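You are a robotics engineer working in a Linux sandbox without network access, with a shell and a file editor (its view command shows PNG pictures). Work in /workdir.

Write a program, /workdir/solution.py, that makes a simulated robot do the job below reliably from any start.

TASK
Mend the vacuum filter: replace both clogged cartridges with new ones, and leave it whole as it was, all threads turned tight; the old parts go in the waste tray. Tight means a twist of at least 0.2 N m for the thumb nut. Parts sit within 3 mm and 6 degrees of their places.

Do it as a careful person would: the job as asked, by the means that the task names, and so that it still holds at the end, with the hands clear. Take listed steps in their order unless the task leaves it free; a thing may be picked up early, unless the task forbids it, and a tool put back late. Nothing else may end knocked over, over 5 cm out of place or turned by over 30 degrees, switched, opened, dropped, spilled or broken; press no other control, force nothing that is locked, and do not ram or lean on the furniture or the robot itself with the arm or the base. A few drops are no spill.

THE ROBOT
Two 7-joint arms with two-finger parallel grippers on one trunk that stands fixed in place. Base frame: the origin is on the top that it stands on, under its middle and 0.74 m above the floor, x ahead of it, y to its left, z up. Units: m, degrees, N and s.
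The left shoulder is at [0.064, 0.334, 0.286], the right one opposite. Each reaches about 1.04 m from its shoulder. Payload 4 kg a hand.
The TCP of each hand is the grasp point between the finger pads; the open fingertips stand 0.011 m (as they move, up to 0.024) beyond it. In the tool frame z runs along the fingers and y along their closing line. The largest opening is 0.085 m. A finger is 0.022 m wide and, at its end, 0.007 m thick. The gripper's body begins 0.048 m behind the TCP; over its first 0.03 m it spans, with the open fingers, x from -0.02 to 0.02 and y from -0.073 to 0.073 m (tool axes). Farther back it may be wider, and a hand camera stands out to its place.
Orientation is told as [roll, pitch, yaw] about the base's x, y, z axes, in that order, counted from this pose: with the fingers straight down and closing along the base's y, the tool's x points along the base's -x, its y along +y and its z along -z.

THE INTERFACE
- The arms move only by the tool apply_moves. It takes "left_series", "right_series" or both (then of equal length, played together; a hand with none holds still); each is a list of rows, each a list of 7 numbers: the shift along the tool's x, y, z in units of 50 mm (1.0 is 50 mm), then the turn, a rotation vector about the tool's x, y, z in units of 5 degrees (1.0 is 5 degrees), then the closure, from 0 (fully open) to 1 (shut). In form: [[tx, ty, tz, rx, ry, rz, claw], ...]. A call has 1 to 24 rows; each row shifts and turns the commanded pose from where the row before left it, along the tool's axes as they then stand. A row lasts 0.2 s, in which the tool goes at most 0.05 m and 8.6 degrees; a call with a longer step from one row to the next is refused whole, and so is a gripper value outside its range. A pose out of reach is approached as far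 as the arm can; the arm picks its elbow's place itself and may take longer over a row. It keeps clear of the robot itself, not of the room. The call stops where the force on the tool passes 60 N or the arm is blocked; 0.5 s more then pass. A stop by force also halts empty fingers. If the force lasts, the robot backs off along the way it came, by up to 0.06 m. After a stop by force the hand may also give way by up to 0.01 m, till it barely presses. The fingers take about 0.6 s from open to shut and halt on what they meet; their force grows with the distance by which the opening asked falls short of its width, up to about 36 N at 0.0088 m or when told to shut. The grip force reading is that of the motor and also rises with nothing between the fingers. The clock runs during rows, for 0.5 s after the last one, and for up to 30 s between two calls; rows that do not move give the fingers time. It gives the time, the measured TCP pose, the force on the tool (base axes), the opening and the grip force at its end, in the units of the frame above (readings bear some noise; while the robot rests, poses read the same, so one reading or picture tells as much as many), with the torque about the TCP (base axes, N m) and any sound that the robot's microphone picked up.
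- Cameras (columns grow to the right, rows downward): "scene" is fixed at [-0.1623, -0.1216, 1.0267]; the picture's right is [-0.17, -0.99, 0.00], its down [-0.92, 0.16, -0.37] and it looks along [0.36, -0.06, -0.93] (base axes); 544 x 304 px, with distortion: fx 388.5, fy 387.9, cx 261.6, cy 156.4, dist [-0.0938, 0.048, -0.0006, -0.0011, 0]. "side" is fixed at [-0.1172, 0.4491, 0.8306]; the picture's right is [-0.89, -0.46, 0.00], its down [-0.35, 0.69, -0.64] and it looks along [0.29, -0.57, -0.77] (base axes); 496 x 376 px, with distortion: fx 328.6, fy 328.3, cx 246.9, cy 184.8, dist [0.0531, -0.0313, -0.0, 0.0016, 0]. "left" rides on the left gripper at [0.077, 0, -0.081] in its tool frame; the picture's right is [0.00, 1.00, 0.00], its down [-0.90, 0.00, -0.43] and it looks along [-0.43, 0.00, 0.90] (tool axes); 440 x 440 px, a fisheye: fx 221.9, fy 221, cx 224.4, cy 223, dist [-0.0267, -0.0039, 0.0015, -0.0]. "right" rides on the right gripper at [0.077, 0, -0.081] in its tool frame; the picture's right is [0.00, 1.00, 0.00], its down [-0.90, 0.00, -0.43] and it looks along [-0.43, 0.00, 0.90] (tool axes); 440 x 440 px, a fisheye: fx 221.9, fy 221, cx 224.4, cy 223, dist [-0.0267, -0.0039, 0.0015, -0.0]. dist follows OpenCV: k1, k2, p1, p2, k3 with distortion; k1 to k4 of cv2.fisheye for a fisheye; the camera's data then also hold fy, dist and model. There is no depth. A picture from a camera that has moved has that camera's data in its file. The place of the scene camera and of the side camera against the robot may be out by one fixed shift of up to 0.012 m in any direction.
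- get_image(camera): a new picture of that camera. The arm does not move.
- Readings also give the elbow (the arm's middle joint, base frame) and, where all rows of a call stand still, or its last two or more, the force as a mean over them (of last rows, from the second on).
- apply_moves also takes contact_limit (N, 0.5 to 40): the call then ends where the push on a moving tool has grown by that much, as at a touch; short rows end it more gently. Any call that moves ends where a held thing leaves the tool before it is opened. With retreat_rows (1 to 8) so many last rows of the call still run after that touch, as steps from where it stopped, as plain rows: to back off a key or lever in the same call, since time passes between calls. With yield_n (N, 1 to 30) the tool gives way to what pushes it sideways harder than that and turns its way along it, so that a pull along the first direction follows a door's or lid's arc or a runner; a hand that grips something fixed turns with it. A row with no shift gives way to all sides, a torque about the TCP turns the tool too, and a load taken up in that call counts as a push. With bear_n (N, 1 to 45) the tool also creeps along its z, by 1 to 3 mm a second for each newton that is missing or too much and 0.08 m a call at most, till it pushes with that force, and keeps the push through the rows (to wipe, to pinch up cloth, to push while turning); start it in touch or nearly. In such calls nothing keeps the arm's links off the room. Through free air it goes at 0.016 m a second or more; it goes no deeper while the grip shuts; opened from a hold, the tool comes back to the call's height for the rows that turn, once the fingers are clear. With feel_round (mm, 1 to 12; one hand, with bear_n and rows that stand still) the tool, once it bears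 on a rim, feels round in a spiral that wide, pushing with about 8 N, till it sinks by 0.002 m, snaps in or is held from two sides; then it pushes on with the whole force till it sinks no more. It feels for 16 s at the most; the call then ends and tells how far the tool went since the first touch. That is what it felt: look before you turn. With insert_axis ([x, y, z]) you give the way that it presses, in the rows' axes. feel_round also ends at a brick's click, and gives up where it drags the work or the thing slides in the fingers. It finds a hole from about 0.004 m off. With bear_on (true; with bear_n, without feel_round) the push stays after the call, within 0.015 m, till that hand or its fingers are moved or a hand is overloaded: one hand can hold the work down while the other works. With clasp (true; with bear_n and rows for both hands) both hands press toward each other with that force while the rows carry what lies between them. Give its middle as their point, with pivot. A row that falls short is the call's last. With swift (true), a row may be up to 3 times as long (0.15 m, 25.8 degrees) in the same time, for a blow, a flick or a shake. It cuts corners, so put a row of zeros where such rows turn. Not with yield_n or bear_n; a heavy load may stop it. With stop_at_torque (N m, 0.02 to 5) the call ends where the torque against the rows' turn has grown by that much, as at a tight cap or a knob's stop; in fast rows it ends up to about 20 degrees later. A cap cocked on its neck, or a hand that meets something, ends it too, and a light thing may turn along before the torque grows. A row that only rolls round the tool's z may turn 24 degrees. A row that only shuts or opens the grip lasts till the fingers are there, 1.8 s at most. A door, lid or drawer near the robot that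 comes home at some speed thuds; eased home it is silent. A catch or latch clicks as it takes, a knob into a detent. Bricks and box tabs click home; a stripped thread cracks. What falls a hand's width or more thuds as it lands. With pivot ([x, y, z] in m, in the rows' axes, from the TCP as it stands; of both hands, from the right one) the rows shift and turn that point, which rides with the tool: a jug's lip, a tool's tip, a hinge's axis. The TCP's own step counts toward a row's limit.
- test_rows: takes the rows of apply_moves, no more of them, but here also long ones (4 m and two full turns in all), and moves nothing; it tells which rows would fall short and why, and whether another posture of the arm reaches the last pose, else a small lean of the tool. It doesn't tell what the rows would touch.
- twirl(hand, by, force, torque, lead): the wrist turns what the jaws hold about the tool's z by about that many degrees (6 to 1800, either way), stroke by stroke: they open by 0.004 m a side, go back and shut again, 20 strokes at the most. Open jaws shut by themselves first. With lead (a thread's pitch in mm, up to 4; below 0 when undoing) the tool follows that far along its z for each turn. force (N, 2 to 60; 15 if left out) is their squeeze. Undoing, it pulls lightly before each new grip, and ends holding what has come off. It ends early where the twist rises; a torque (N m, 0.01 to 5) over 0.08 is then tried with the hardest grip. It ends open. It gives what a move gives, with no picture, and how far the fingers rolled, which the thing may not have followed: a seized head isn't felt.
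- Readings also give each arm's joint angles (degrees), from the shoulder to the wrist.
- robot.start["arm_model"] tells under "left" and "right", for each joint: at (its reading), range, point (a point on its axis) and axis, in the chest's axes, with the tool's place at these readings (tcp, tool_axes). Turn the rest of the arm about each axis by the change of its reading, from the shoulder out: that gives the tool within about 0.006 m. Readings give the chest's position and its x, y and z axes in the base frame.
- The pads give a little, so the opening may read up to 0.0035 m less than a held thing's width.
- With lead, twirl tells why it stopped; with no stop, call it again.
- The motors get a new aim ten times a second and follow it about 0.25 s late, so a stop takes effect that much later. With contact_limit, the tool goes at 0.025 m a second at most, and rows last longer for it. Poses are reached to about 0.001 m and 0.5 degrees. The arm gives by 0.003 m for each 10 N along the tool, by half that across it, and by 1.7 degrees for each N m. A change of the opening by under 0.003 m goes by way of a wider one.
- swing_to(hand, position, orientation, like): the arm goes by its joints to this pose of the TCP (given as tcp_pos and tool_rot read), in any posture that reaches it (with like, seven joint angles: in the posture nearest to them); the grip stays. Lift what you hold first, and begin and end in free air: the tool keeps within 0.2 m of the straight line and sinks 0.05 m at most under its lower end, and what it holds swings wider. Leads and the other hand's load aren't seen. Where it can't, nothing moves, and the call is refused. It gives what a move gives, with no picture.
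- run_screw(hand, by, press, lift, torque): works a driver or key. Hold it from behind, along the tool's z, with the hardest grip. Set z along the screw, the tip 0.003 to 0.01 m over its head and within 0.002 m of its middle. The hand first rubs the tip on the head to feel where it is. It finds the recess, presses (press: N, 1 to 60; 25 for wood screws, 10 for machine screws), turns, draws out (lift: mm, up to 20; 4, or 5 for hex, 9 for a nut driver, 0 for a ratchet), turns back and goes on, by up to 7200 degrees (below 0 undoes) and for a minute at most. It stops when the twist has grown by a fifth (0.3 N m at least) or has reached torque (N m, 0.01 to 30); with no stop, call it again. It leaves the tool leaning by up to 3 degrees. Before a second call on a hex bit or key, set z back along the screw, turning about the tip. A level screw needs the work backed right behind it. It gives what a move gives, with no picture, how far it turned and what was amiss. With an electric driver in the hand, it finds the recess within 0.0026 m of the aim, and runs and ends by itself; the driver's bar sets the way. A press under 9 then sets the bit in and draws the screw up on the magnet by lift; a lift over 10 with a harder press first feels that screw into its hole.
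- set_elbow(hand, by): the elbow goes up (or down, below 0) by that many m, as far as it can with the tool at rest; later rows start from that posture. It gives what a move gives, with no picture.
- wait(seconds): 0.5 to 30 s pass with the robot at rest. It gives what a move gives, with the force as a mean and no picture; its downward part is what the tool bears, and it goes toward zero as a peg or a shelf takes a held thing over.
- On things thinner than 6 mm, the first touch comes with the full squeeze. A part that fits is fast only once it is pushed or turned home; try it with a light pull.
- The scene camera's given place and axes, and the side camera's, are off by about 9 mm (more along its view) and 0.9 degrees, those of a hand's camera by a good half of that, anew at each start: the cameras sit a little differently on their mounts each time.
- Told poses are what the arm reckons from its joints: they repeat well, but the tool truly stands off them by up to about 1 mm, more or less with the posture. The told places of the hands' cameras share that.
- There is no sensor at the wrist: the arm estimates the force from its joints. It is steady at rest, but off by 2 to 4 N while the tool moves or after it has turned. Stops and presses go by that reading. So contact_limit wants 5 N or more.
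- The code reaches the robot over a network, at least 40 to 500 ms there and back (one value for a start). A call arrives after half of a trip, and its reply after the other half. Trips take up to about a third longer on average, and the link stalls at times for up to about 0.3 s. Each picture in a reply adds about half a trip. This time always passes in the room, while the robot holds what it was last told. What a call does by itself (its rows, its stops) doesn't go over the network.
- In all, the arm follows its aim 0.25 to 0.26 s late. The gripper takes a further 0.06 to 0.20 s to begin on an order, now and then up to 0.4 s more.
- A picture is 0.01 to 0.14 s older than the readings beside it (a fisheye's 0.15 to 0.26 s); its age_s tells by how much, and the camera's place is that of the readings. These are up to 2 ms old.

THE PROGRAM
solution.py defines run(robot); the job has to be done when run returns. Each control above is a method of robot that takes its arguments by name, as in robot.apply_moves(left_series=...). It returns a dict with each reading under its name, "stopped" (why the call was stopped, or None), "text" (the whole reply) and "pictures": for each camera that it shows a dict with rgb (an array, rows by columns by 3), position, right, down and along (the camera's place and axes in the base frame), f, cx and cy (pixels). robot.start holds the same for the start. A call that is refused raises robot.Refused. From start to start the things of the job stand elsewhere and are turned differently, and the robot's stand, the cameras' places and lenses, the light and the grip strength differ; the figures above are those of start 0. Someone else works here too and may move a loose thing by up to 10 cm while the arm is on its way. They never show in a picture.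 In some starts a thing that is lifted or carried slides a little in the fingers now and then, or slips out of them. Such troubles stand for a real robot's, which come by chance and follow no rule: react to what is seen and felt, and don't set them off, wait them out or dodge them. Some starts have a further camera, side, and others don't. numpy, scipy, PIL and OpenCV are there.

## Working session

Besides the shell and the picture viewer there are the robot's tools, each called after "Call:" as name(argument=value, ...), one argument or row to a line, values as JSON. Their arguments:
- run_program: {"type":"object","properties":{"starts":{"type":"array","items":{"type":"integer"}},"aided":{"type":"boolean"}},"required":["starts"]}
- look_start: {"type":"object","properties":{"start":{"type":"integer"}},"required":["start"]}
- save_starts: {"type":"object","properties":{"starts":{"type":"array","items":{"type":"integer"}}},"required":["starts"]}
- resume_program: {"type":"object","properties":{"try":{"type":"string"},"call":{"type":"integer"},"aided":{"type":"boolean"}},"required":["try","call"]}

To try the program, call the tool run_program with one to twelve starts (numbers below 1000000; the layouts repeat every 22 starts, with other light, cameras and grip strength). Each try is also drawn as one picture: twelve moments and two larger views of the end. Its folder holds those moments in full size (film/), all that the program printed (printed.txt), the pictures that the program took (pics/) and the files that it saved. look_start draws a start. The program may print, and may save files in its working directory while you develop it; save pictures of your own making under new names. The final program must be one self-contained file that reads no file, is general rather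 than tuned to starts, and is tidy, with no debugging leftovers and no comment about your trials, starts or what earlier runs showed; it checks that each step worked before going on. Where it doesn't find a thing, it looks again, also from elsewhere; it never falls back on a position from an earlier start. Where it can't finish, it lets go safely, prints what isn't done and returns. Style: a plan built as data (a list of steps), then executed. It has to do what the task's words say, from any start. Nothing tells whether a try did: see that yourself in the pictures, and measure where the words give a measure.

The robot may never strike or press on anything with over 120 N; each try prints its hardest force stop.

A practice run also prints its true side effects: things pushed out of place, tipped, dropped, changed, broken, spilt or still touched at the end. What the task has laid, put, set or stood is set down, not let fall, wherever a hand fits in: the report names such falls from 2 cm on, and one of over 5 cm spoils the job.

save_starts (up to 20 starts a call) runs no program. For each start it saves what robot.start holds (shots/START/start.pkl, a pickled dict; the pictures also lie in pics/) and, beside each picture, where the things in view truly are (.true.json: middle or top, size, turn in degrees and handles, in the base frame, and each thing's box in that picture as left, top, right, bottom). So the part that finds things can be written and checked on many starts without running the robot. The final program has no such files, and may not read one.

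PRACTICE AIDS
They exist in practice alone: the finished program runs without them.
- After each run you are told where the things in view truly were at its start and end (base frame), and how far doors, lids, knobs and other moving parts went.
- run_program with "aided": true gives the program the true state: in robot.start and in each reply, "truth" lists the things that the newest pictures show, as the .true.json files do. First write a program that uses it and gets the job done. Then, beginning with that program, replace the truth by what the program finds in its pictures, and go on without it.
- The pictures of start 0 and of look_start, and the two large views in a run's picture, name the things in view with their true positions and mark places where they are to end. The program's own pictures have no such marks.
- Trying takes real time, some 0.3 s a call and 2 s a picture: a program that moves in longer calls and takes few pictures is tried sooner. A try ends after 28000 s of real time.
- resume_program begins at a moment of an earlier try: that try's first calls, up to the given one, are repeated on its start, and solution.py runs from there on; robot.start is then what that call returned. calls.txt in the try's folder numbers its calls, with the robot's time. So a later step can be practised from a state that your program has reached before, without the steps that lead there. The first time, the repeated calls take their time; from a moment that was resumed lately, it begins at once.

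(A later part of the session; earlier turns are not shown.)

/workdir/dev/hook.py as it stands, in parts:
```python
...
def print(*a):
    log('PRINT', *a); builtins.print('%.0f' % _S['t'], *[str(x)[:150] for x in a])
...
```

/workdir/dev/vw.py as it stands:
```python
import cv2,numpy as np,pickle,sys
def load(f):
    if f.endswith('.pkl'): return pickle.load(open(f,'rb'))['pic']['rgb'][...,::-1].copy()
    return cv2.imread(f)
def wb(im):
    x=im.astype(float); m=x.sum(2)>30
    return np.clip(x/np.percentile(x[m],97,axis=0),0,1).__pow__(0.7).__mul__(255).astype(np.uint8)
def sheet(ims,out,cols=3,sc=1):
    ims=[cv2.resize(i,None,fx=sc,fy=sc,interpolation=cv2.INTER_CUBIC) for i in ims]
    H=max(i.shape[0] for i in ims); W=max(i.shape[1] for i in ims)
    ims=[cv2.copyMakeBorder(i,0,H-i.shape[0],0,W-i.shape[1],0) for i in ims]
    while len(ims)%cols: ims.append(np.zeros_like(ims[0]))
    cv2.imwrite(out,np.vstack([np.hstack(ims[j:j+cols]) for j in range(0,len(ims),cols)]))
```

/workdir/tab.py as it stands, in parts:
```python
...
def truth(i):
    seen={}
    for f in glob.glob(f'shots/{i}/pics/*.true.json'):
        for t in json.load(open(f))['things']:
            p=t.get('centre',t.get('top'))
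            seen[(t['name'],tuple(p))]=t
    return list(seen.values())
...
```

```bash
cd /workdir; ls shots | tr '\n' ' '; ls shots/0 shots/0/pics; cat dev/fake.py; cat dev/all.sh
```

```text
0 1 10 11 12 13 14 15 16 17 18 19 2 20 21 22 23 24 25 26 27 28 29 3 30 31 32 33 34 35 36 37 38 39 4 5 6 7 8 9 shots/0:
pics
start.pkl

shots/0/pics:
000_left.json
000_left.png
000_left.true.json
000_right.json
000_right.png
000_right.true.json
000_scene.json
000_scene.png
000_scene.true.json
000_side.json
000_side.png
000_side.true.json
"""A crude kinematic stand-in for the robot, to test the program's logic offline."""
import os,sys,time,traceback; os.environ['OMP_NUM_THREADS']='1'; os.environ['OPENBLAS_NUM_THREADS']='1'
from lib import *
import lib
cv2.setNumThreads(1)
os.chdir('/workdir'); from tab import truth
COL={'dark':(60,12,8),'light':(250,190,100),'red':(220,20,45),None:(170,70,20)}
class Fake:
    class Refused(Exception): pass
    def __init__(s,n,seed=0,moves=0,slips=0):
        s.rng=np.random.default_rng(seed*100+n); s.start=pickle.load(open(f'shots/{n}/start.pkl','rb')); T=truth(n)
        s.K={h:Linkage(s.start['arm_model'][h],np.array(s.start['chest position'])) for h in ('left','right')}
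        s.tool={h:tool_of(s.start,h) for h in s.K}; s.open={h:.085 for h in s.K}; s.held={h:None for h in s.K}
        s.mount={h:s.rng.normal(0,1,6)*[.003,.003,.005,.25,.25,.2] for h in s.K}
        s.B=Bench(POST[:3]+[k.column() for k in s.K.values()]); B=s.B; i=1; s.t=0; s.pics=0; s.hits=[]; s.moves=moves; s.slips=slips; s.tz=0
        for t in T:
            t.setdefault('centre',t.get('top'))
            nm={'filter manifold':'manifold','waste tray':'tray','leaflet':'leaflet','new cartridge':f'new cartridge {i}'}.get(t['name'])
            if nm: B.things[nm].put(flat(*t['centre'][:2],t['yaw'])); i+=nm[0]=='n'
        s.thread={'nut 1':2100,'nut 2':2100}; s.last=None
    def rep(s,stopped=None,**k):
        r={'t':s.t,'stopped':stopped,'text':'',**k}
        for h,K in s.K.items():
            t=s.tool[h]; e,w,_=K.posture(t.p,t.R); th=bearing(w-K.foot); o=tool_axes(th)[:,0]
            a=[np.degrees(np.arctan2(v@o,v[2])) for v in (e-K.shoulder,w-e,t.R[:,2])]
            j=[th*np.sign(K.axes[0,2]),a[0],0,a[1]-a[0],0,(a[2]-a[1])%360,wrap(heading_and_lean(t.R)[0]-th)*K.roll_sign]
            r.update({h+'_tcp_pos':t.p.tolist(),h+'_tool_rot':Rotation.from_matrix(t.R@FINGERS_DOWN).as_euler('xyz',degrees=True).tolist(),h+'_opening':s.open[h],h+'_joint angles':j,h+'_elbow':e.tolist(),h+'_ft_torque':[0,0,s.tz],h+'_force':[0,0,0],h+'_grasp_force':0})
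        return r
    def wait(s,seconds): s.t+=seconds; return s.rep()
    def swing_to(s,hand,position,orientation,like):
        g=Pose(position,Rotation.from_euler('xyz',orientation,degrees=True).as_matrix()@FINGERS_DOWN); t=s.tool[hand]; K=s.K[hand]; q0=K.angles(t); t0=s.t; M=s.start['arm_model'][hand]; P=[]
        if abs(like[6]-q0[6])>170 or abs(like[6])>172: s.hits.append('roll jump')
        for q in np.linspace(q0,like,8)[1:-1]:
            m=Pose()
            for pt,ax,ch in zip(K.points,K.axes,q-K.at): m=m*Pose(pt,turn(ax,ch))*Pose(-pt)
            P.append(m*Pose(np.array(M['tcp'])+s.start['chest position'],Rotation.from_matrix(M['tool_axes']).as_matrix()))
        P=[t,*P,g]; r=s.apply_moves(**{hand+'_series':rows_along(np.array([x.p for x in P]),np.array([x.R for x in P]),1. if s.held[hand] else 1-s.open[hand]/.085,.04)[:24]})
        s.t=t0+1+abs(like-q0).max()/19; return r
    def support(s,th):
        B=s.B; q=B.manifold.pose.inverse()*th.pose
        if abs(q.p[0])<.12 and abs(q.p[1])<.05:
            th.slot=th.slot._replace(x=abs(th.slot.x)*np.sign(q.p[0]))
            err=length(q.p[:2]-[th.slot.x,0])+(0 if th.round else abs(np.radians(wrap(q.yaw,180)))*.094)
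            return ((th.slot.home if th.kind is not NUT else .116),B.manifold) if err<.0025 else (th.slot.entry,None)
        q=B.tray.pose.inverse()*th.pose
        return (.004,B.tray) if abs(q.p[0])<.07 and abs(q.p[1])<.05 else (0,None)
    def place_near(s,th,P,lo,hi):
        old=th.pose; B=s.B
        for _ in range(200):
            th.put(P.shifted(turn(Z,s.rng.uniform(0,360))@X*s.rng.uniform(lo,hi)))
            pts=np.vstack([np.linspace(x.points(),x.pose.p,6).reshape(-1,3) for x in th.solids()])
            oth=[x for o in B.others(th) if o.on is not th for x in o.solids()]+B.stand
            if min(x.distance(pts).min() for x in oth)>.012 and pts[:,0].min()>-.09 and pts[:,0].max()<B.leaflet.pose.p[0]+.1: return True
        th.put(old); return False
    def disturb(s,h):
        B=s.B
        if s.rng.random()<s.moves:
            c=[t for t in B.others() if not t.on and t is not B.leaflet and all(not v or v[0] is not t for v in s.held.values()) and .1<length(t.middle-s.tool[h].p)<.3]
            if c and s.tool[h].p[2]>.195:
                th=c[s.rng.integers(len(c))]; p=th.pose.p
                if s.place_near(th,th.pose,.02,.1): print('   [moved',th.name,(th.pose.p-p).round(3),']')
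        if not s.held[h] and s.tool[h].p[2]>.17:
            for th in B.others():
                if not th.on and th not in (B.leaflet,B.manifold) and length((th.middle-s.tool[h].p)[:2])<.03 and s.rng.random()<s.aimed:
                    if s.place_near(th,th.pose,.05,.1): print('   [moved',th.name,'to',th.pose.p.round(3),']')
        if s.held[h] and s.rng.random()<s.slips and s.tool[h].p[2]>.16:
            th,g=s.held[h]
            if s.rng.random()<.5: s.held[h]=(th,g.nudged(np.r_[s.rng.normal(0,.002),0,s.rng.uniform(.002,.005),0,s.rng.normal(0,4),0])); print('   [slid',th.name,']')
            else:
                P=flat(*th.middle[:2],s.rng.uniform(0,360)); tip=s.rng.choice([0,90,180]) if th.round and s.tips else 0
                th.put(P*Pose(R=turn(Y,tip))); P=th.pose.shifted(-th.levels()[0]*Z)
                if not (s.place_near(th,P,0,.14) or s.place_near(th,P,0,.3)): return
                s.held[h]=None; s.open[h]=0; print('   [dropped',th.name,th.middle.round(3),tip,']'); return True
    tips=False; aimed=0
    def apply_moves(s,left_series=None,right_series=None,contact_limit=None,**k):
        h='left' if left_series else 'right'; rows=left_series or right_series; B=s.B; assert 0<len(rows)<=24
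        s.t+=.5+.2*len(rows)
        for r in rows:
            r=np.array(r); assert length(r[:3])<=1.0001 and length(r[3:6])*5<=(8.6 if r[3:5].any() else 24),r
            s.tool[h]=s.tool[h]*Pose(r[:3]*.05,turn(r[3:6],5)); t=s.tool[h]; want=.085*(1-r[6])
            if s.held[h] and want>s.held[h][0].width:
                th=s.held[h][0]; s.held[h]=None; z,on=s.support(th); fall=th.levels()[0]-z
                if fall>.003: s.hits.append(f'fall {th.name} {fall:.3f}')
                P=th.pose
                P=min(th.twins(P),key=lambda x:x.tilt)
                if P.tilt<20: P=flat(*P.p[:2],P.yaw,z)
                th.put(P,on)
                if on is B.manifold: B.seat(th)
            if not s.held[h]:
                was=s.open[h]; s.open[h]=want; s.tz=0
                for th in B.others():
                    q=t.inverse()(th.middle)
                    if th.slot and want<th.width<=was+1e-6 and abs(q[0])<.02 and abs(q[1])<was/2 and -.02<q[2]<.028:
                        s.open[h]=th.width
                        if th.on is B.manifold and s.thread.get(th.name,0)>0: s.thread[th.name]+=r[5]*5; s.tz=np.clip((s.thread[th.name]-2100)/120,0,.5); continue
                        g=t.inverse()*th.pose; g.p[1]=0; s.held[h]=(th,g); break
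            if s.disturb(h): return s.rep('the held thing left the tool')
            but=None
            if s.held[h]:
                but,g=s.held[h]; but.put(t*g); z,_=s.support(but); d=z-but.levels()[0]
                if d>1e-4 and (r[:3]@t.R[2])<0:
                    s.tool[h]=t.shifted(d*Z); but.put(s.tool[h]*g)
                    if contact_limit: return s.rep('force changed')
                    if d>.002: s.hits.append(f'ram {but.name} {d:.3f}')
            elif s.open[h]<.001 and contact_limit:
                for o in B.others():
                    d=o.levels()[1]-(t.p[2]-tip_reach(0))
                    if o.slot and length((o.middle-t.p)[:2])<.02 and d>0: s.tool[h]=t.shifted(d*Z); return s.rep('force changed')
            elif s.open[h]<.001:
                for o in B.others():
                    if o.slot and not o.on and length((o.middle-t.p)[:2])<.02 and o.levels()[1]-(t.p[2]-tip_reach(0))>0: o.put(o.pose.shifted(t.R@r[:3]*[.05,.05,0]))
            b=hand_balls(s.open[h])
            for o in B.others(but):
                if gap(o.solids(),t(b[:,:3]),b[:,3])<(-.008 if o.kind is NUT else -.005): s.hits.append(f'hand-{o.name}@'+'/'.join(x.name for x in traceback.extract_stack()[-7:-2] if x.name not in ('call','play','move','attempt')))
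            if s.K[h].posture(t.p,t.R)[2]<-12 and s.t>30: s.hits.append('reach')
        return s.rep()
    def twirl(s,hand,by,lead,force=15,torque=None):
        t=s.tool[hand]; s.t+=14; n=[x for x in s.B.others() if x.kind is NUT and length(t.inverse()(x.middle)[:2])<.004]
        if not n: s.hits.append('twirl air'); s.open[hand]=.04; return s.rep('nothing held',**{'fingers rolled':0})
        n=n[0]; by=np.clip(by,-1030,1030)
        if s.held[hand]: s.held[hand]=None; s.B.seat(n)
        was=s.thread[n.name]; s.thread[n.name]=now=np.clip(was+by,0,max(was,2100)); s.open[hand]=.0408
        n.local=n.local.at_height(.116-now/2100*.006); s.tool[hand]=t.shifted((was-now)/360e3*Z)
        if now==0: n.local=n.local.at_height(.12); s.tool[hand]=s.tool[hand].shifted(.005*Z); s.open[hand]=.027; s.held[hand]=(n,s.tool[hand].inverse()*n.pose)
        return s.rep('it has come off its thread' if now==0 else 'twist rose' if now>=2100 else None,**{'fingers rolled':now-was})
    def get_image(s,camera):
        h=camera; t=s.tool[h]; p0=s.start['pictures'][h]; d=t*tool_of(s.start,h).inverse(); s.pics+=1; s.t+=.5
        pic=dict(p0); pic.update(position=d(p0['position']),**{k:d.R@p0[k] for k in ('right','down','along')})
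        v=View(pic,t,s.open[h],s.mount[h]); im=np.zeros((1320,1320,3),np.uint8); im[:]=(195,90,22); items=[]
        for th in s.B.others():
            for pc in th.kind.outline: P=th.pose(pc.points); items.append((P[:,2].mean()-.02*length(P.mean(0)-v.eye)-(.03 if th is s.B.tray else 0),P,pc.shade))
        items+=[(.1,np.minimum(x.points(),[9,9,v.eye[2]-.01]),'dark' if i<3 else None) for i,x in enumerate(s.B.stand)]+[(9,t(P),'dark') for P in gripper_pieces(s.open[h])]
        for _,P,sh in sorted(items,key=lambda x:x[0]):
            o=[((v.project(along(hull_from(v.eye,P),.001)[0])*3+1)*16).round().astype(np.int32)]
            if sh=='line': cv2.polylines(im,o,True,(120,45,12),5,8,4)
            else: cv2.fillPoly(im,o,COL[sh],8,4)
        pic['rgb']=np.clip(cv2.resize(im,(440,440),interpolation=cv2.INTER_AREA)+s.rng.normal(0,2,(440,440,3)),0,255).astype(np.uint8); s.last=pic
        return {'t':s.t,'pictures':{h:pic},'text':'','stopped':None}
def topdown(f):
    im=np.full((330,520,3),255,np.uint8); B=f.B
    for th,x in [(None,x) for x in B.stand]+[(th,x) for th in B.others() for x in th.solids()]:
        P=x.points(); c=(0,0,0) if not th else (0,0,255) if th.kind is YOKE else (255,0,0) if th.kind is BOWL else (0,160,0) if th.kind is FRESH else (120,120,120)
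        cv2.polylines(im,[cv2.convexHull(np.c_[260-P[:,1]*500,270-P[:,0]*500].round().astype(np.int32))],True,c,1)
    return im
DBG=[None]
def trace():
    def where(th):
        t=min((o for o in DBG[0].B.things.values() if o.kind is th.kind),key=lambda o:length(o.middle-th.middle))
        return f"{th.name} {th.middle.round(3)} tilt {th.pose.tilt:.0f} | true {t.middle.round(3)} {t.pose.tilt:.0f} ax {angle_between(t.pose.R[:,2],th.pose.R[:,2]):.0f}"
    def wrapm(cls,name,post):
        f=getattr(cls,name)
        def g(s,*a,**k):
            r=f(s,*a,**k)
            if DBG[0] and post(s,a,r): print('      ',name,post(s,a,r))
            return r
        setattr(cls,name,g)
    wrapm(Bench,'detect',lambda s,a,r:f"{r} {a[2:]} {where(a[1])}")
    wrapm(Bench,'measure',lambda s,a,r:f"{a[1].name} {r.match:.2f} {r.seen:.2f}" if sys._getframe(2).f_code.co_name=='sight' else None)
    wrapm(Arm,'take_up',lambda s,a,r:f"{s.side} {np.round(heading_and_lean(s.pose.R))} {where(a[0])}")
    wrapm(Arm,'let_go',lambda s,a,r:f"{s.side} {np.round(heading_and_lean(s.pose.R))} {where(r)}")
if __name__=='__main__':
    trace()
    opts=dict(a.split('=') for a in sys.argv[1:] if '=' in a); Fake.aimed=float(opts.get('aimed',0)); Fake.tips=int(opts.get('tips',0)); lib.TRIES=int(opts.get('tries',2))
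    for n in [int(a) for a in sys.argv[1:] if '=' not in a]:
        f=Fake(n,int(opts.get('seed',0)),float(opts.get('moves',0)),float(opts.get('slips',0))); t0=time.time(); job=Job(f); out=''; ok=True
        for i,step in enumerate(PLAN):
            DBG[0]=f if i==int(opts.get('dbg',-1)) else None
            t1=time.time(); p=f.pics; ok=attempt(job,*step); out+=f"{job.arm.side[0]}{f.pics-p} "
            if 'v' in opts: print(step[0],job.arm.side,f.pics-p,'%.1fs'%(time.time()-t1),np.round(heading_and_lean(job.arm.pose.R)))
            if i==14 or not ok: cv2.imwrite(f'v/top{n}.png',topdown(f))
            if not ok: cv2.imwrite(f'v/last{n}.png',f.last['rgb'][...,::-1]); break
        good=all((t.on is f.B.tray if t.kind is CLOGGED else t.on is f.B.manifold) for t in f.B.things.values() if t.slot)
        print(n,'OK' if ok and good else 'FAIL',out,'sim %.0f cpu %.0f'%(f.t,time.time()-t0),sorted(set(f.hits)),flush=True)
cd /workdir/dev
timeout 3500 python3 fake.py 0 1 2 3 4 5 6 7 8 9 10 "$@" > /tmp/f1.txt 2>&1 &
timeout 3500 python3 fake.py 20 21 11 12 13 14 15 16 17 18 19 "$@" > /tmp/f2.txt 2>&1; wait; grep -v tight /tmp/f1.txt | uniq -c | cut -c6-; grep -v tight /tmp/f2.txt | uniq -c | cut -c6-
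```

View /workdir/runs/023_start110/film.png

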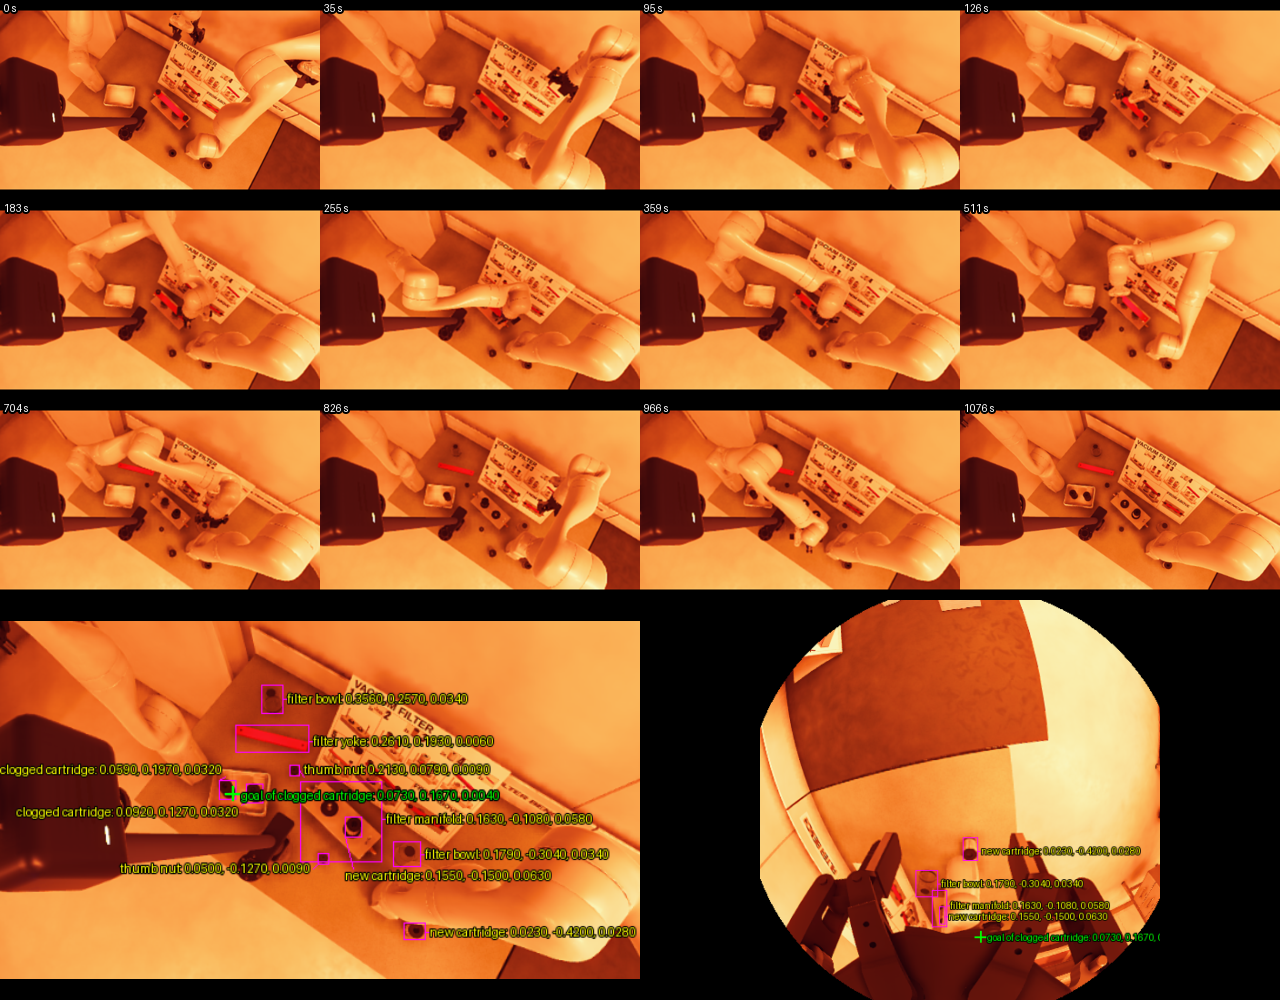

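Call:
save_starts(
  starts=[110,111,112,113,114,115,116,117,118,119,120,44,45,46,47,48,49,50,51,52],
)

```text
shots/110: start.pkl, pics/000_scene.true.json, pics/000_right.true.json, pics/000_left.true.json, pics/000_side.true.json
shots/111: start.pkl, pics/000_scene.true.json, pics/000_right.true.json, pics/000_left.true.json, pics/000_side.true.json
shots/112: start.pkl, pics/000_scene.true.json, pics/000_right.true.json, pics/000_left.true.json, pics/000_side.true.json
shots/113: start.pkl, pics/000_scene.true.json, pics/000_right.true.json, pics/000_left.true.json, pics/000_side.true.json
shots/114: start.pkl, pics/000_scene.true.json, pics/000_right.true.json, pics/000_left.true.json, pics/000_side.true.json
shots/115: start.pkl, pics/000_scene.true.json, pics/000_right.true.json, pics/000_left.true.json, pics/000_side.true.json
shots/116: start.pkl, pics/000_scene.true.json, pics/000_right.true.json, pics/000_left.true.json, pics/000_side.true.json
shots/117: start.pkl, pics/000_scene.true.json, pics/000_right.true.json, pics/000_left.true.json, pics/000_side.true.json
shots/118: start.pkl, pics/000_scene.true.json, pics/000_right.true.json, pics/000_left.true.json, pics/000_side.true.json
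shots/119: start.pkl, pics/000_scene.true.json, pics/000_right.true.json, pics/000_left.true.json, pics/000_side.true.json
shots/120: start.pkl, pics/000_scene.true.json, pics/000_right.true.json, pics/000_left.true.json, pics/000_side.true.json
shots/44: start.pkl, pics/000_scene.true.json, pics/000_right.true.json, pics/000_left.true.json, pics/000_side.true.json
shots/45: start.pkl, pics/000_scene.true.json, pics/000_right.true.json, pics/000_left.true.json, pics/000_side.true.json
shots/46: start.pkl, pics/000_scene.true.json, pics/000_right.true.json, pics/000_left.true.json, pics/000_side.true.json
shots/47: start.pkl, pics/000_scene.true.json, pics/000_right.true.json, pics/000_left.true.json, pics/000_side.true.json
shots/48: start.pkl, pics/000_scene.true.json, pics/000_right.true.json, pics/000_left.true.json, pics/000_side.true.json
shots/49: start.pkl, pics/000_scene.true.json, pics/000_right.true.json, pics/000_left.true.json, pics/000_side.true.json
shots/50: start.pkl, pics/000_scene.true.json, pics/000_right.true.json, pics/000_left.true.json, pics/000_side.true.json
shots/51: start.pkl, pics/000_scene.true.json, pics/000_right.true.json, pics/000_left.true.json, pics/000_side.true.json
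shots/52: start.pkl, pics/000_scene.true.json, pics/000_right.true.json, pics/000_left.true.json, pics/000_side.true.json
```

```bash
cd /workdir; cat tab.py; cat dev/lib.py; python3 - <<'E'
from tab import truth
import os
for n in sorted(map(int,os.listdir('shots')),key=lambda n:(n%22,n)):
    if n%22>10: continue
    T=truth(n); o=''
    for nm in ('filter manifold','new cartridge','waste tray','leaflet'):
        for t in T:
            if t['name']==nm:
                c=t.get('centre',t.get('top')); o+=f" {nm.split()[-1][:4]} {c[0]:6.3f} {c[1]:6.3f}"+(f" {t['yaw']:4.0f}" if nm!='new cartridge' else '')
    print(f"{n%22:2d} {n:3d}",o)
E
```

```text
import json,glob,pickle,sys
def truth(i):
    seen={}
    for f in glob.glob(f'shots/{i}/pics/*.true.json'):
        for t in json.load(open(f))['things']:
            p=t.get('centre',t.get('top'))
            seen[(t['name'],tuple(p))]=t
    return list(seen.values())
if __name__=='__main__':
  names=set()
  for i in range(40):
    T=truth(i); s=pickle.load(open(f'shots/{i}/start.pkl','rb'))
    o=f'{i:2d} '
    for n in ['filter manifold','waste tray','leaflet','new cartridge']:
        for t in T:
            names.add((t['name'],tuple(t.get('size',[]))))
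            if t['name']==n:
                p=t.get('centre',t.get('top')); o+=f"{n[0]}({p[0]:.3f},{p[1]:.3f}"+(f",{t['yaw']:.0f}) " if n[0]!='n' else ') ')
    print(o,'side' in s['pictures'],[round(x,2) for x in s['left_tcp_pos']+s['right_tcp_pos']])
  print(sorted(names))
import sys,pickle,glob,os
sys.path.insert(0,'/workdir/dev'); sys.path.insert(0,'/workdir')
from vw import sheet,load
exec(''.join(open(f).read() for f in sorted(glob.glob('/workdir/src/p*.py'))))
def tool_of(st,h): return Pose(st[h+'_tcp_pos'],Rotation.from_euler('xyz',st[h+'_tool_rot'],degrees=True).as_matrix()@FINGERS_DOWN)
def V(f,mount=None,h='right'):
    d=pickle.load(open(glob.glob('/workdir/runs/'+f+'.pkl')[0],'rb')); st=d['st']; h=d.get('h',h)
    v=View(d['pic'],tool_of(st,h),st[h+'_opening'],mount); v.st=st; v.d=d; return v
def overlay(v,items=(),sc=2,reach=2,mask=True):
    im=cv2.resize(v.picture['rgb'][...,::-1],None,fx=sc,fy=sc,interpolation=cv2.INTER_CUBIC)
    if mask:
        m=cv2.resize(v.clear,None,fx=sc,fy=sc,interpolation=0).astype(np.uint8)
        cv2.drawContours(im,cv2.findContours(m,cv2.RETR_LIST,1)[0],-1,(255,128,0),1)
    for model,pose in items:
        P,px,n,c,_=v.edges(model,pose,reach)
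        for q,f,cc in zip(v.project(pose(P)),px,c):
            ok=cc>0.08 and length(q-f)<1.0
            cv2.circle(im,tuple(np.round(((q+.5)*sc-.5)*8).astype(int).tolist()),8,(0,255,0) if ok else (255,0,0),-1,cv2.LINE_AA,3)
    return im[::-1,::-1]
def ps(p): return '(%.4f %.4f %.4f yaw %.2f tilt %.1f)'%(*p.p,p.yaw,p.tilt)
np.set_printoptions(precision=4,suppress=True,linewidth=170)
def T(v,n): return [t for t in v.st['truth'] if n in t['name'] and 'centre' in t]
def crop(v,p,half,size=260,im=None,sc=1):
    u=v.project(np.array(p,float)); r=max(20,int(half/length(np.array(p)-v.eye)*230))
    im=v.picture['rgb'][...,::-1] if im is None else im
    M=np.array([[size/2/r/sc,0,size/2-(u[0]+.5)*size/2/r],[0,size/2/r/sc,size/2-(u[1]+.5)*size/2/r]])
    return cv2.warpAffine(np.ascontiguousarray(im),M,(size,size),flags=cv2.INTER_CUBIC)
class _A(Arm):
    def __init__(s,side,pose): s.side=side; s._p=pose
    pose=property(lambda s:s._p)
_COLS=[rod((.06,s*.334,0),(.06,s*.334,.332),.048) for s in (-1,1)]
def W(run,n):
    """view n of a run, and the bench as then believed"""
    f=n if isinstance(n,str) else '/workdir/runs/%s/v%03d.pkl'%(run.replace(':','_start'),n)
    d=pickle.load(open(f,'rb')); st=d['st']; h=d['h']
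    v=View(d['pic'],tool_of(st,h),st[h+'_opening'],d['mount']); v.st=st; v.d=d
    B=Bench(POST[:3]+_COLS); obj={**B.things,**{s:_A(s,tool_of(st,s)) for s in ('left','right')},None:None}
    for k,x in d['state']['things'].items():
        t=obj[k]; t.on=obj[x['on']]; t.local=x['local'] and Pose(*x['local']); vars(t).update(x['flags'])
    B.wall=d['state']['wall']; return v,B
def label(im,s):
    im=np.ascontiguousarray(im); cv2.putText(im,s,(3,14),0,.45,(255,255,255),1,cv2.LINE_AA); return im
def show(v,B,name,half=.06,size=300,pose=None,reach=2):
    t=B.things[name]; pose=pose or t.pose; im=overlay(B.single_out(v,t),[(B.model(t,pose),pose)],3,reach)[::-1,::-1]
    return crop(v,pose(t.height/2*Z),half,size,im,3)
 0   0  mani  0.163 -0.109 -101 cart -0.025 -0.242 cart  0.023 -0.420 tray  0.073  0.167  -62 leaf  0.353 -0.171  -92
 0  22  mani  0.163 -0.109 -101 cart -0.025 -0.242 cart  0.023 -0.420 tray  0.073  0.167  -62 leaf  0.353 -0.171  -92
 0  44  mani  0.163 -0.109 -101 cart -0.025 -0.242 cart  0.023 -0.420 tray  0.073  0.167  -62 leaf  0.353 -0.171  -92
 0 110  mani  0.163 -0.109 -101 cart -0.025 -0.242 cart  0.023 -0.420 tray  0.073  0.167  -62 leaf  0.353 -0.171  -92
 1   1  mani  0.194  0.024  -75 cart  0.020 -0.117 cart  0.137 -0.267 tray  0.189  0.340  -82 tray  0.189  0.340  -82 leaf  0.410  0.088  -92
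 1  23  mani  0.194  0.024  -75 cart  0.020 -0.117 cart  0.137 -0.267 tray  0.189  0.340  -82 tray  0.189  0.340  -82 leaf  0.410  0.088  -92
 1  45  mani  0.194  0.024  -75 cart  0.020 -0.117 cart  0.137 -0.267 tray  0.189  0.340  -82 tray  0.189  0.340  -82 leaf  0.410  0.088  -92
 1 111  mani  0.194  0.024  -75 cart  0.020 -0.117 cart  0.137 -0.267 tray  0.189  0.340  -82 leaf  0.410  0.088  -92
 2   2  mani  0.149  0.131 -105 cart -0.002 -0.093 cart  0.156 -0.161 tray  0.227  0.430 -107 tray  0.227  0.430 -107 leaf  0.355  0.076  -94
 2  24  mani  0.149  0.131 -105 cart -0.002 -0.093 cart  0.156 -0.161 tray  0.227  0.430 -107 tray  0.227  0.430 -107 leaf  0.355  0.076  -94
 2  46  mani  0.149  0.131 -105 cart -0.002 -0.093 cart  0.156 -0.161 tray  0.227  0.430 -107 tray  0.227  0.430 -107 leaf  0.355  0.076  -94
 2 112  mani  0.149  0.131 -105 cart -0.002 -0.093 cart  0.156 -0.161 tray  0.227  0.430 -107 tray  0.227  0.430 -107 leaf  0.355  0.076  -94
 3   3  mani  0.148 -0.016  -96 cart -0.001 -0.102 cart  0.027 -0.186 tray  0.263  0.329  -99 tray  0.263  0.329  -99 leaf  0.358 -0.023  -91
 3  25  mani  0.148 -0.016  -96 cart -0.001 -0.102 cart  0.027 -0.186 tray  0.263  0.329  -99 tray  0.263  0.329  -99 leaf  0.358 -0.023  -91
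 3  47  mani  0.148 -0.016  -96 cart -0.001 -0.102 cart  0.027 -0.186 tray  0.263  0.329  -99 tray  0.263  0.329  -99 leaf  0.358 -0.023  -91
 3 113  mani  0.148 -0.016  -96 cart -0.001 -0.102 cart  0.027 -0.186 tray  0.263  0.329  -99 tray  0.263  0.329  -99 leaf  0.358 -0.023  -91
 4   4  mani  0.168 -0.056  -84 cart  0.025 -0.246 cart  0.136 -0.418 tray  0.252  0.198  -97 tray  0.252  0.198  -97 leaf  0.399 -0.154  -90
 4  26  mani  0.168 -0.056  -84 cart  0.025 -0.246 cart  0.136 -0.418 tray  0.252  0.198  -97 tray  0.252  0.198  -97 leaf  0.399 -0.154  -90
 4  48  mani  0.168 -0.056  -84 cart  0.025 -0.246 cart  0.136 -0.418 tray  0.252  0.198  -97 tray  0.252  0.198  -97 leaf  0.399 -0.154  -90
 4 114  mani  0.168 -0.056  -84 cart  0.025 -0.246 cart  0.136 -0.418 tray  0.252  0.198  -97 tray  0.252  0.198  -97 leaf  0.399 -0.154  -90
 5   5  mani  0.178  0.102  -81 cart  0.158 -0.126 cart  0.199 -0.201 tray  0.275  0.353 -112 tray  0.275  0.353 -112 leaf  0.393  0.017  -88
 5  27  mani  0.178  0.102  -81 cart  0.158 -0.126 cart  0.199 -0.201 tray  0.275  0.353 -112 tray  0.275  0.353 -112 leaf  0.393  0.017  -88
 5  49  mani  0.178  0.102  -81 cart  0.158 -0.126 cart  0.199 -0.201 tray  0.275  0.353 -112 tray  0.275  0.353 -112 leaf  0.393  0.017  -88
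 5 115  mani  0.178  0.102  -81 cart  0.158 -0.126 cart  0.199 -0.201 tray  0.275  0.353 -112 tray  0.275  0.353 -112 leaf  0.393  0.017  -88
 6   6  mani  0.163 -0.062  -63 cart -0.021 -0.257 cart  0.175 -0.273 tray  0.202  0.180  -90 tray  0.202  0.180  -90 leaf  0.400 -0.126  -85
 6  28  mani  0.163 -0.062  -63 cart -0.021 -0.257 cart  0.175 -0.273 tray  0.202  0.180  -90 tray  0.202  0.180  -90 leaf  0.400 -0.126  -85
 6  50  mani  0.163 -0.062  -63 cart -0.021 -0.257 cart  0.175 -0.274 tray  0.202  0.180  -90 tray  0.202  0.180  -90 leaf  0.400 -0.126  -85
 6 116  mani  0.163 -0.062  -63 cart -0.021 -0.257 cart  0.175 -0.273 tray  0.202  0.180  -90 tray  0.202  0.180  -90 leaf  0.400 -0.126  -85
 7   7  mani  0.173 -0.049  -67 cart  0.140 -0.270 cart  0.155 -0.334 tray  0.217  0.232  -84 tray  0.217  0.232  -84 leaf  0.410 -0.049  -89
 7  29  mani  0.173 -0.049  -67 cart  0.140 -0.270 cart  0.155 -0.334 tray  0.217  0.232  -84 tray  0.217  0.232  -84 leaf  0.410 -0.049  -89
 7  51  mani  0.173 -0.049  -67 cart  0.140 -0.270 cart  0.155 -0.334 tray  0.217  0.232  -84 tray  0.217  0.232  -84 leaf  0.410 -0.049  -89
 7 117  mani  0.173 -0.049  -67 cart  0.140 -0.270 cart  0.155 -0.334 tray  0.217  0.232  -84 tray  0.217  0.232  -84 leaf  0.410 -0.049  -89
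 8   8  mani  0.160  0.051 -110 cart  0.011 -0.117 cart  0.013 -0.230 tray  0.225  0.345  -90 tray  0.225  0.345  -90 leaf  0.413  0.105  -87
 8  30  mani  0.160  0.051 -110 cart  0.010 -0.117 cart  0.013 -0.230 tray  0.225  0.345  -90 tray  0.225  0.345  -90 leaf  0.413  0.105  -87
 8  52  mani  0.160  0.051 -110 cart  0.011 -0.117 cart  0.013 -0.230 tray  0.225  0.345  -90 leaf  0.413  0.105  -87
 8 118  mani  0.160  0.051 -110 cart  0.010 -0.117 cart  0.013 -0.230 tray  0.225  0.345  -90 tray  0.225  0.345  -90 leaf  0.413  0.105  -87
 9   9  mani  0.163  0.016  -92 cart  0.033 -0.148 cart  0.077 -0.236 tray  0.217  0.321  -99 leaf  0.417  0.045  -88
 9  31  mani  0.163  0.016  -92 cart  0.033 -0.148 cart  0.077 -0.236 tray  0.217  0.321  -99 tray  0.217  0.321  -99 leaf  0.417  0.045  -88
 9 119  mani  0.163  0.016  -92 cart  0.033 -0.148 cart  0.077 -0.236 tray  0.217  0.321  -99 tray  0.217  0.321  -99 leaf  0.417  0.045  -88
10  10  mani  0.169 -0.023  -92 cart  0.019 -0.214 cart -0.005 -0.139 tray  0.314  0.303 -100 tray  0.314  0.303 -100 leaf  0.355 -0.048  -96
10  32  mani  0.169 -0.023  -92 cart  0.019 -0.214 cart -0.005 -0.139 tray  0.314  0.303 -100 tray  0.314  0.303 -100 leaf  0.355 -0.048  -96
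10 120  mani  0.169 -0.023  -92 cart  0.019 -0.214 cart -0.005 -0.139 tray  0.314  0.303 -100 tray  0.314  0.303 -100 leaf  0.355 -0.048  -96
```

```bash
cd /workdir; ls runs/023_start110; ls runs/023_start110/pics | tail -4; tail -12 runs/023_start110/calls.txt | cut -c1-250; cat dev/hook.py dev/build.py dev/lg.py
```

```text
calls.txt
film
film.png
pics
printed.txt
solution.py
589_left.json
589_left.png
595_left.json
595_left.png
553 1017.8 s apply_moves
554 1021.5 s apply_moves
555 1023.1 s apply_moves
556 1024.6 s apply_moves
557 1029.2 s swing_to
558 1030.9 s swing_to
559 1033.5 s swing_to
560 1036.1 s swing_to
561 1038.6 s swing_to
562 1041.2 s swing_to
563 1044.3 s swing_to
564 1075.8 s apply_moves


# ================================================================ dev hook
import pickle, time, builtins, traceback
RESUME = None
STOP_AT = None
_L = open('log.txt', 'w'); _S = {'t': 0, 'n': 0, 'v': 0, 'truth': [], 'job': None, 'cpu': time.process_time(), 'mis': 0}
np.set_printoptions(precision=4, suppress=True, linewidth=200)
def log(*a): builtins.print('%7.1f' % _S['t'], *a, file=_L, flush=True)
def print(*a):
    log('PRINT', *a); builtins.print('%.0f' % _S['t'], *[str(x)[:150] for x in a])
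_TN = {'manifold': 'filter manifold', 'leaflet': 'leaflet', 'tray': 'waste tray', 'yoke': 'filter yoke', 'nut': 'thumb nut', 'bowl': 'filter bowl', 'old': 'clogged cartridge', 'new': 'new cartridge'}
def _err(thing, pose=None):
    pose = pose or thing.pose; m = pose(thing.height / 2 * Z)
    c = [t for t in _S['truth'] if t['name'] == _TN[thing.name.split()[0]] and 'centre' in t]
    s = 'at %s tilt %.0f' % (m.round(4), pose.tilt)
    if not c: return s
    t = min(c, key=lambda t: length(m - t['centre']))
    return s + ' ERR %s yaw %.1f ttilt %s' % (((m - t['centre']) * 1e3).round(1), 0 if thing.round else wrap(pose.yaw - t['yaw'], 180), t.get('tilt'))
class _Rob:
    def __init__(s, r):
        s.r = r; s.start = dict(r.start); s.Refused = r.Refused
        if RESUME: s.start = {**RESUME['readings'], **s.start, 'arm_model': RESUME['arm_model']}
    def __getattr__(s, name):
        def f(**k):
            cpu = time.process_time() - _S['cpu']; _S['n'] += 1
            h = k.get('hand') or k.get('camera') or ('left' if 'left_series' in k else 'right' if 'right_series' in k else _S['job'].arm.side)
            a = {x: ('%d rows %s' % (len(v), np.round(v[-1], 2).tolist()) if 'series' in x else v) for x, v in k.items()}
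            try: r = getattr(s.r, name)(**k)
            except Exception as e: log('#%d' % _S['n'], name, a, 'EXC', repr(e)); raise
            _S['t'] = r.get('t', _S['t']); _S['truth'] = r.get('truth') or _S['truth']
            e = [l for l in r['text'].split('\n') if not l.startswith(('left_', 'right_', 'chest', 't:', 'taken', 'truth')) and 'allow' not in l]
            log('   #%d' % _S['n'], name, *['%s=%s' % x for x in a.items()], '->', *[r.get(h + '_' + x, '') for x in ('tcp_pos', 'tool_rot', 'force', 'ft_torque', 'opening')], e or '', 'cpu %.1f' % cpu if cpu > 0.5 else '')
            _S['cpu'] = time.process_time()
            return r
        return f
def _state(job):
    nm = lambda o: o and (o.side if isinstance(o, Arm) else o.name)
    return {'things': {n: dict(on=nm(t.on), local=t.local and (t.local.p, t.local.R), pose=t.local and (not t.on or isinstance(t.on, Arm) or t.on.local) and (t.pose.p, t.pose.R),
                               flags={k: v for k, v in vars(t).items() if isinstance(v, (bool, np.bool_, int))}, slot=t.slot and tuple(t.slot)) for n, t in job.bench.things.items()},
            'arms': {a.side: (a.claw, a.mount, nm(a.load)) for a in job.arms}, 'arm': job.arm.side, 'wall': job.bench.wall}
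def _restore(job, st):
    obj = {**job.bench.things, **{a.side: a for a in job.arms}, None: None}
    for n, d in st['things'].items():
        t = obj[n]; t.on = obj[d['on']]; t.local = d['local'] and Pose(*d['local']); vars(t).update(d['flags']); t.slot = d['slot'] and Slot(*d['slot'])
    for a in job.arms: a.claw, a.mount, l = st['arms'][a.side]; a.load = obj[l]
    job.arm = obj[st['arm']]; job.bench.wall = st['wall']
_snap = Arm.snap
def snap(self):
    v = _snap(self); _S['v'] += 1
    st = {k: x for k, x in self.readings.items() if k != 'pictures'}; st['truth'] = _S['truth']
    pickle.dump({'h': self.side, 'pic': v.picture, 'st': st, 'mount': self.mount, 'state': _state(_S['job'])}, open('v%03d.pkl' % _S['v'], 'wb'))
    log('  VIEW', _S['v'], self.side); return v
Arm.snap = snap
_fit = fit
def fit(*a, **k):
    r = _S['fit'] = _fit(*a, **k); return r
_measure = Bench.measure
def measure(self, view, thing):
    r = _measure(self, view, thing)
    if r.seen > 0.1: log('    measure %s match %.2f seen %.2f d %.1f' % (thing.name, r.match, r.seen, 1e3 * length(r.pose.p - thing.pose.p)), _err(thing, r.pose))
    return r
Bench.measure = measure
_detect = Bench.detect
def detect(self, view, thing, *a, **k):
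    r = _detect(self, view, thing, *a, **k); log('    DETECT', thing.name, r, _err(thing) if r else ''); return r
Bench.detect = detect
_cg = Bench.in_hand
def check_grip(self, view, thing):
    b = thing.pose; r = f = _cg(self, view, thing)
    log('    GRIP %s match %.2f seen %.2f d %.1f slid %s' % (thing.name, f.match, f.seen, 1e3 * length(f.pose.p - b.p), thing.slid), _err(thing, f.pose), '| before', _err(thing, b)); return r
Bench.in_hand = check_grip
def run(robot):
    rob = _Rob(robot); job = _S['job'] = Job(rob); first = 0
    if RESUME: _restore(job, RESUME['state']); first = RESUME['step']
    try:
        for n, step in enumerate(PLAN):
            if n < first: continue
            if STOP_AT is not None and n >= STOP_AT: return
            log('STEP', n, step[0], 'calls', _S['n'])
            pickle.dump({'step': n, 'calls': _S['n'], 'state': _state(job), 'arm_model': rob.start['arm_model'],
                         'readings': {k: v for k, v in job.arm.readings.items() if k not in ('pictures', 'truth', 'arm_model')}}, open('state%02d.dat' % n, 'wb'))
            if not attempt(job, *step):
                job.give_up(); print('NOT DONE from', step[0]); return
        print('The filter is mended.', job.doubts, _S['v'], 'views')
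    except Exception:
        log(traceback.format_exc()); raise
"""build.py [final] [stop=N] [resume=path/stateNN.dat] [extra=file.py]"""
import sys,glob,pickle,base64
o=dict(a.split('=') for a in sys.argv[1:] if '=' in a)
s=''.join(open(f).read() for f in sorted(glob.glob('/workdir/src/p*.py')))
if 'final' not in sys.argv:
    h=open('/workdir/dev/hook.py').read()
    if 'stop' in o: h=h.replace('STOP_AT = None','STOP_AT = '+o['stop'])
    if 'resume' in o:
        b=open(o['resume'],'rb').read(); print('calls',pickle.loads(b)['calls'])
        h=h.replace('RESUME = None','import base64; RESUME = pickle.loads(base64.b64decode(%r))'%base64.b64encode(b))
    s+=h
    if 'extra' in o: s+='\n'+open(o['extra']).read()
compile(s,'solution.py','exec'); open('/workdir/solution.py','w').write(s)
"""lg.py run t0 t1 [regex]"""
import sys,re,glob
f=glob.glob('/workdir/runs/'+sys.argv[1].replace(':','_start')+'/log.txt')[0]; t0,t1=map(float,sys.argv[2:4]); rx=sys.argv[4] if len(sys.argv)>4 else ''
for l in open(f):
    try: t=float(l[:7])
    except ValueError: print(l.rstrip()); continue
    if not t0<=t<=t1 or 'get_image' in l or ('wait sec' in l and 'wait' not in rx) or not re.search(rx,l): continue
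    l=re.sub(r'apply_moves (l|r)\w+_series=(\d+) rows \[[^\]]*, ([\d.]+)\]',r'\1\2 c\3',l)
    l=re.sub(r'stopped in row (\d+) \(\w+ hand\): the force on the tool changed[^"]*',r'TOUCH\1',l)
    l=l.replace('contact_limit=6.0','CL').replace(', ',' ').replace(' 0.',' .').replace('[0.','[.').replace('-0.','-.').replace('tilt 0 ','').replace(' yaw .0','').replace('cartridge','c')
    print(re.sub(' +',' ',l).strip()[:260])
```

View /workdir/runs/023_start115/film.png

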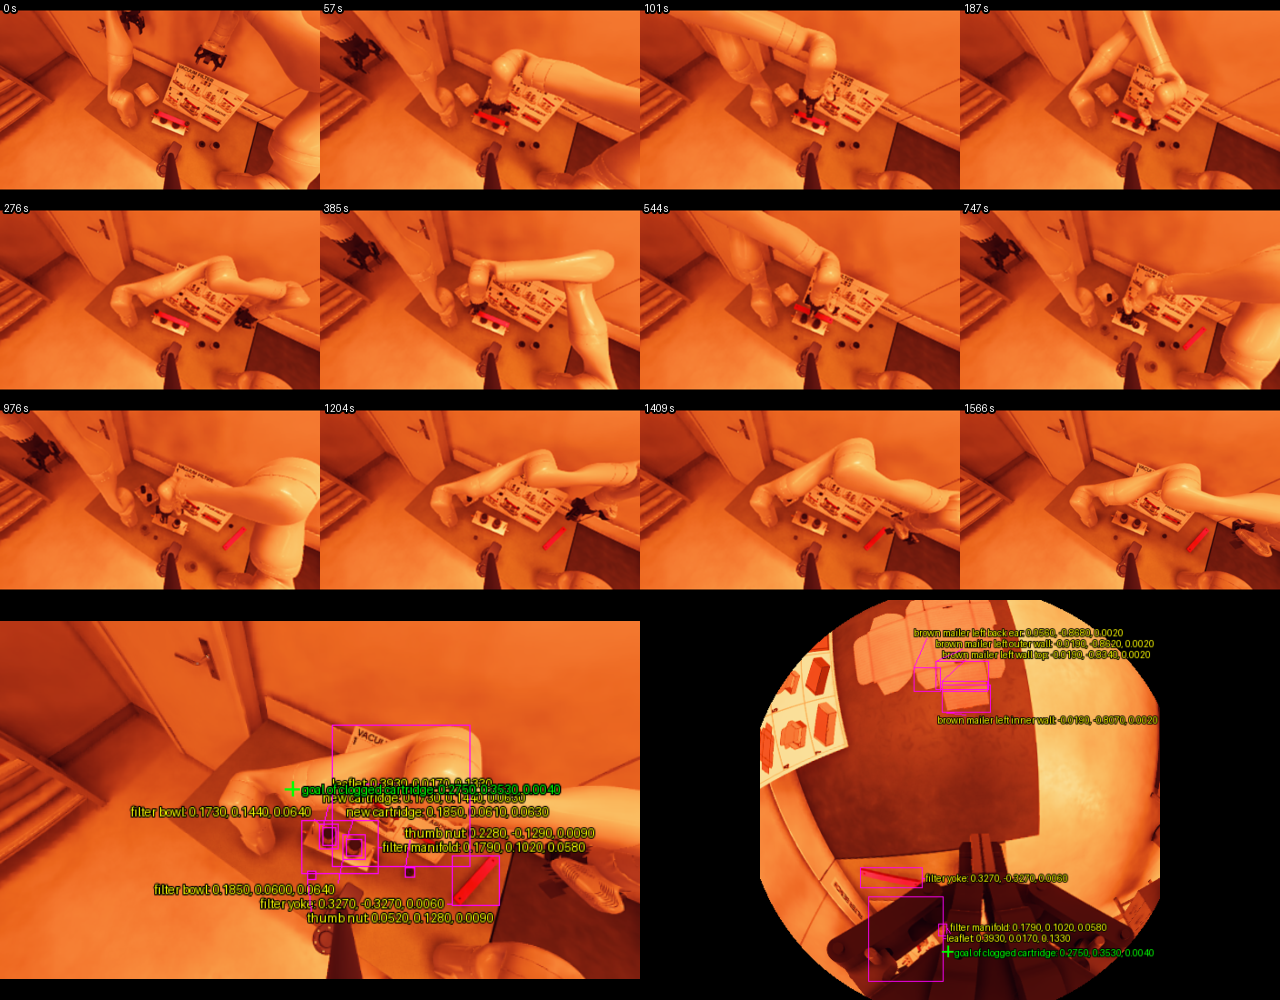

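```bash
cd /workdir; cp solution.py final_v1.py; python3 dev/build.py
```

```text
(no output)
```

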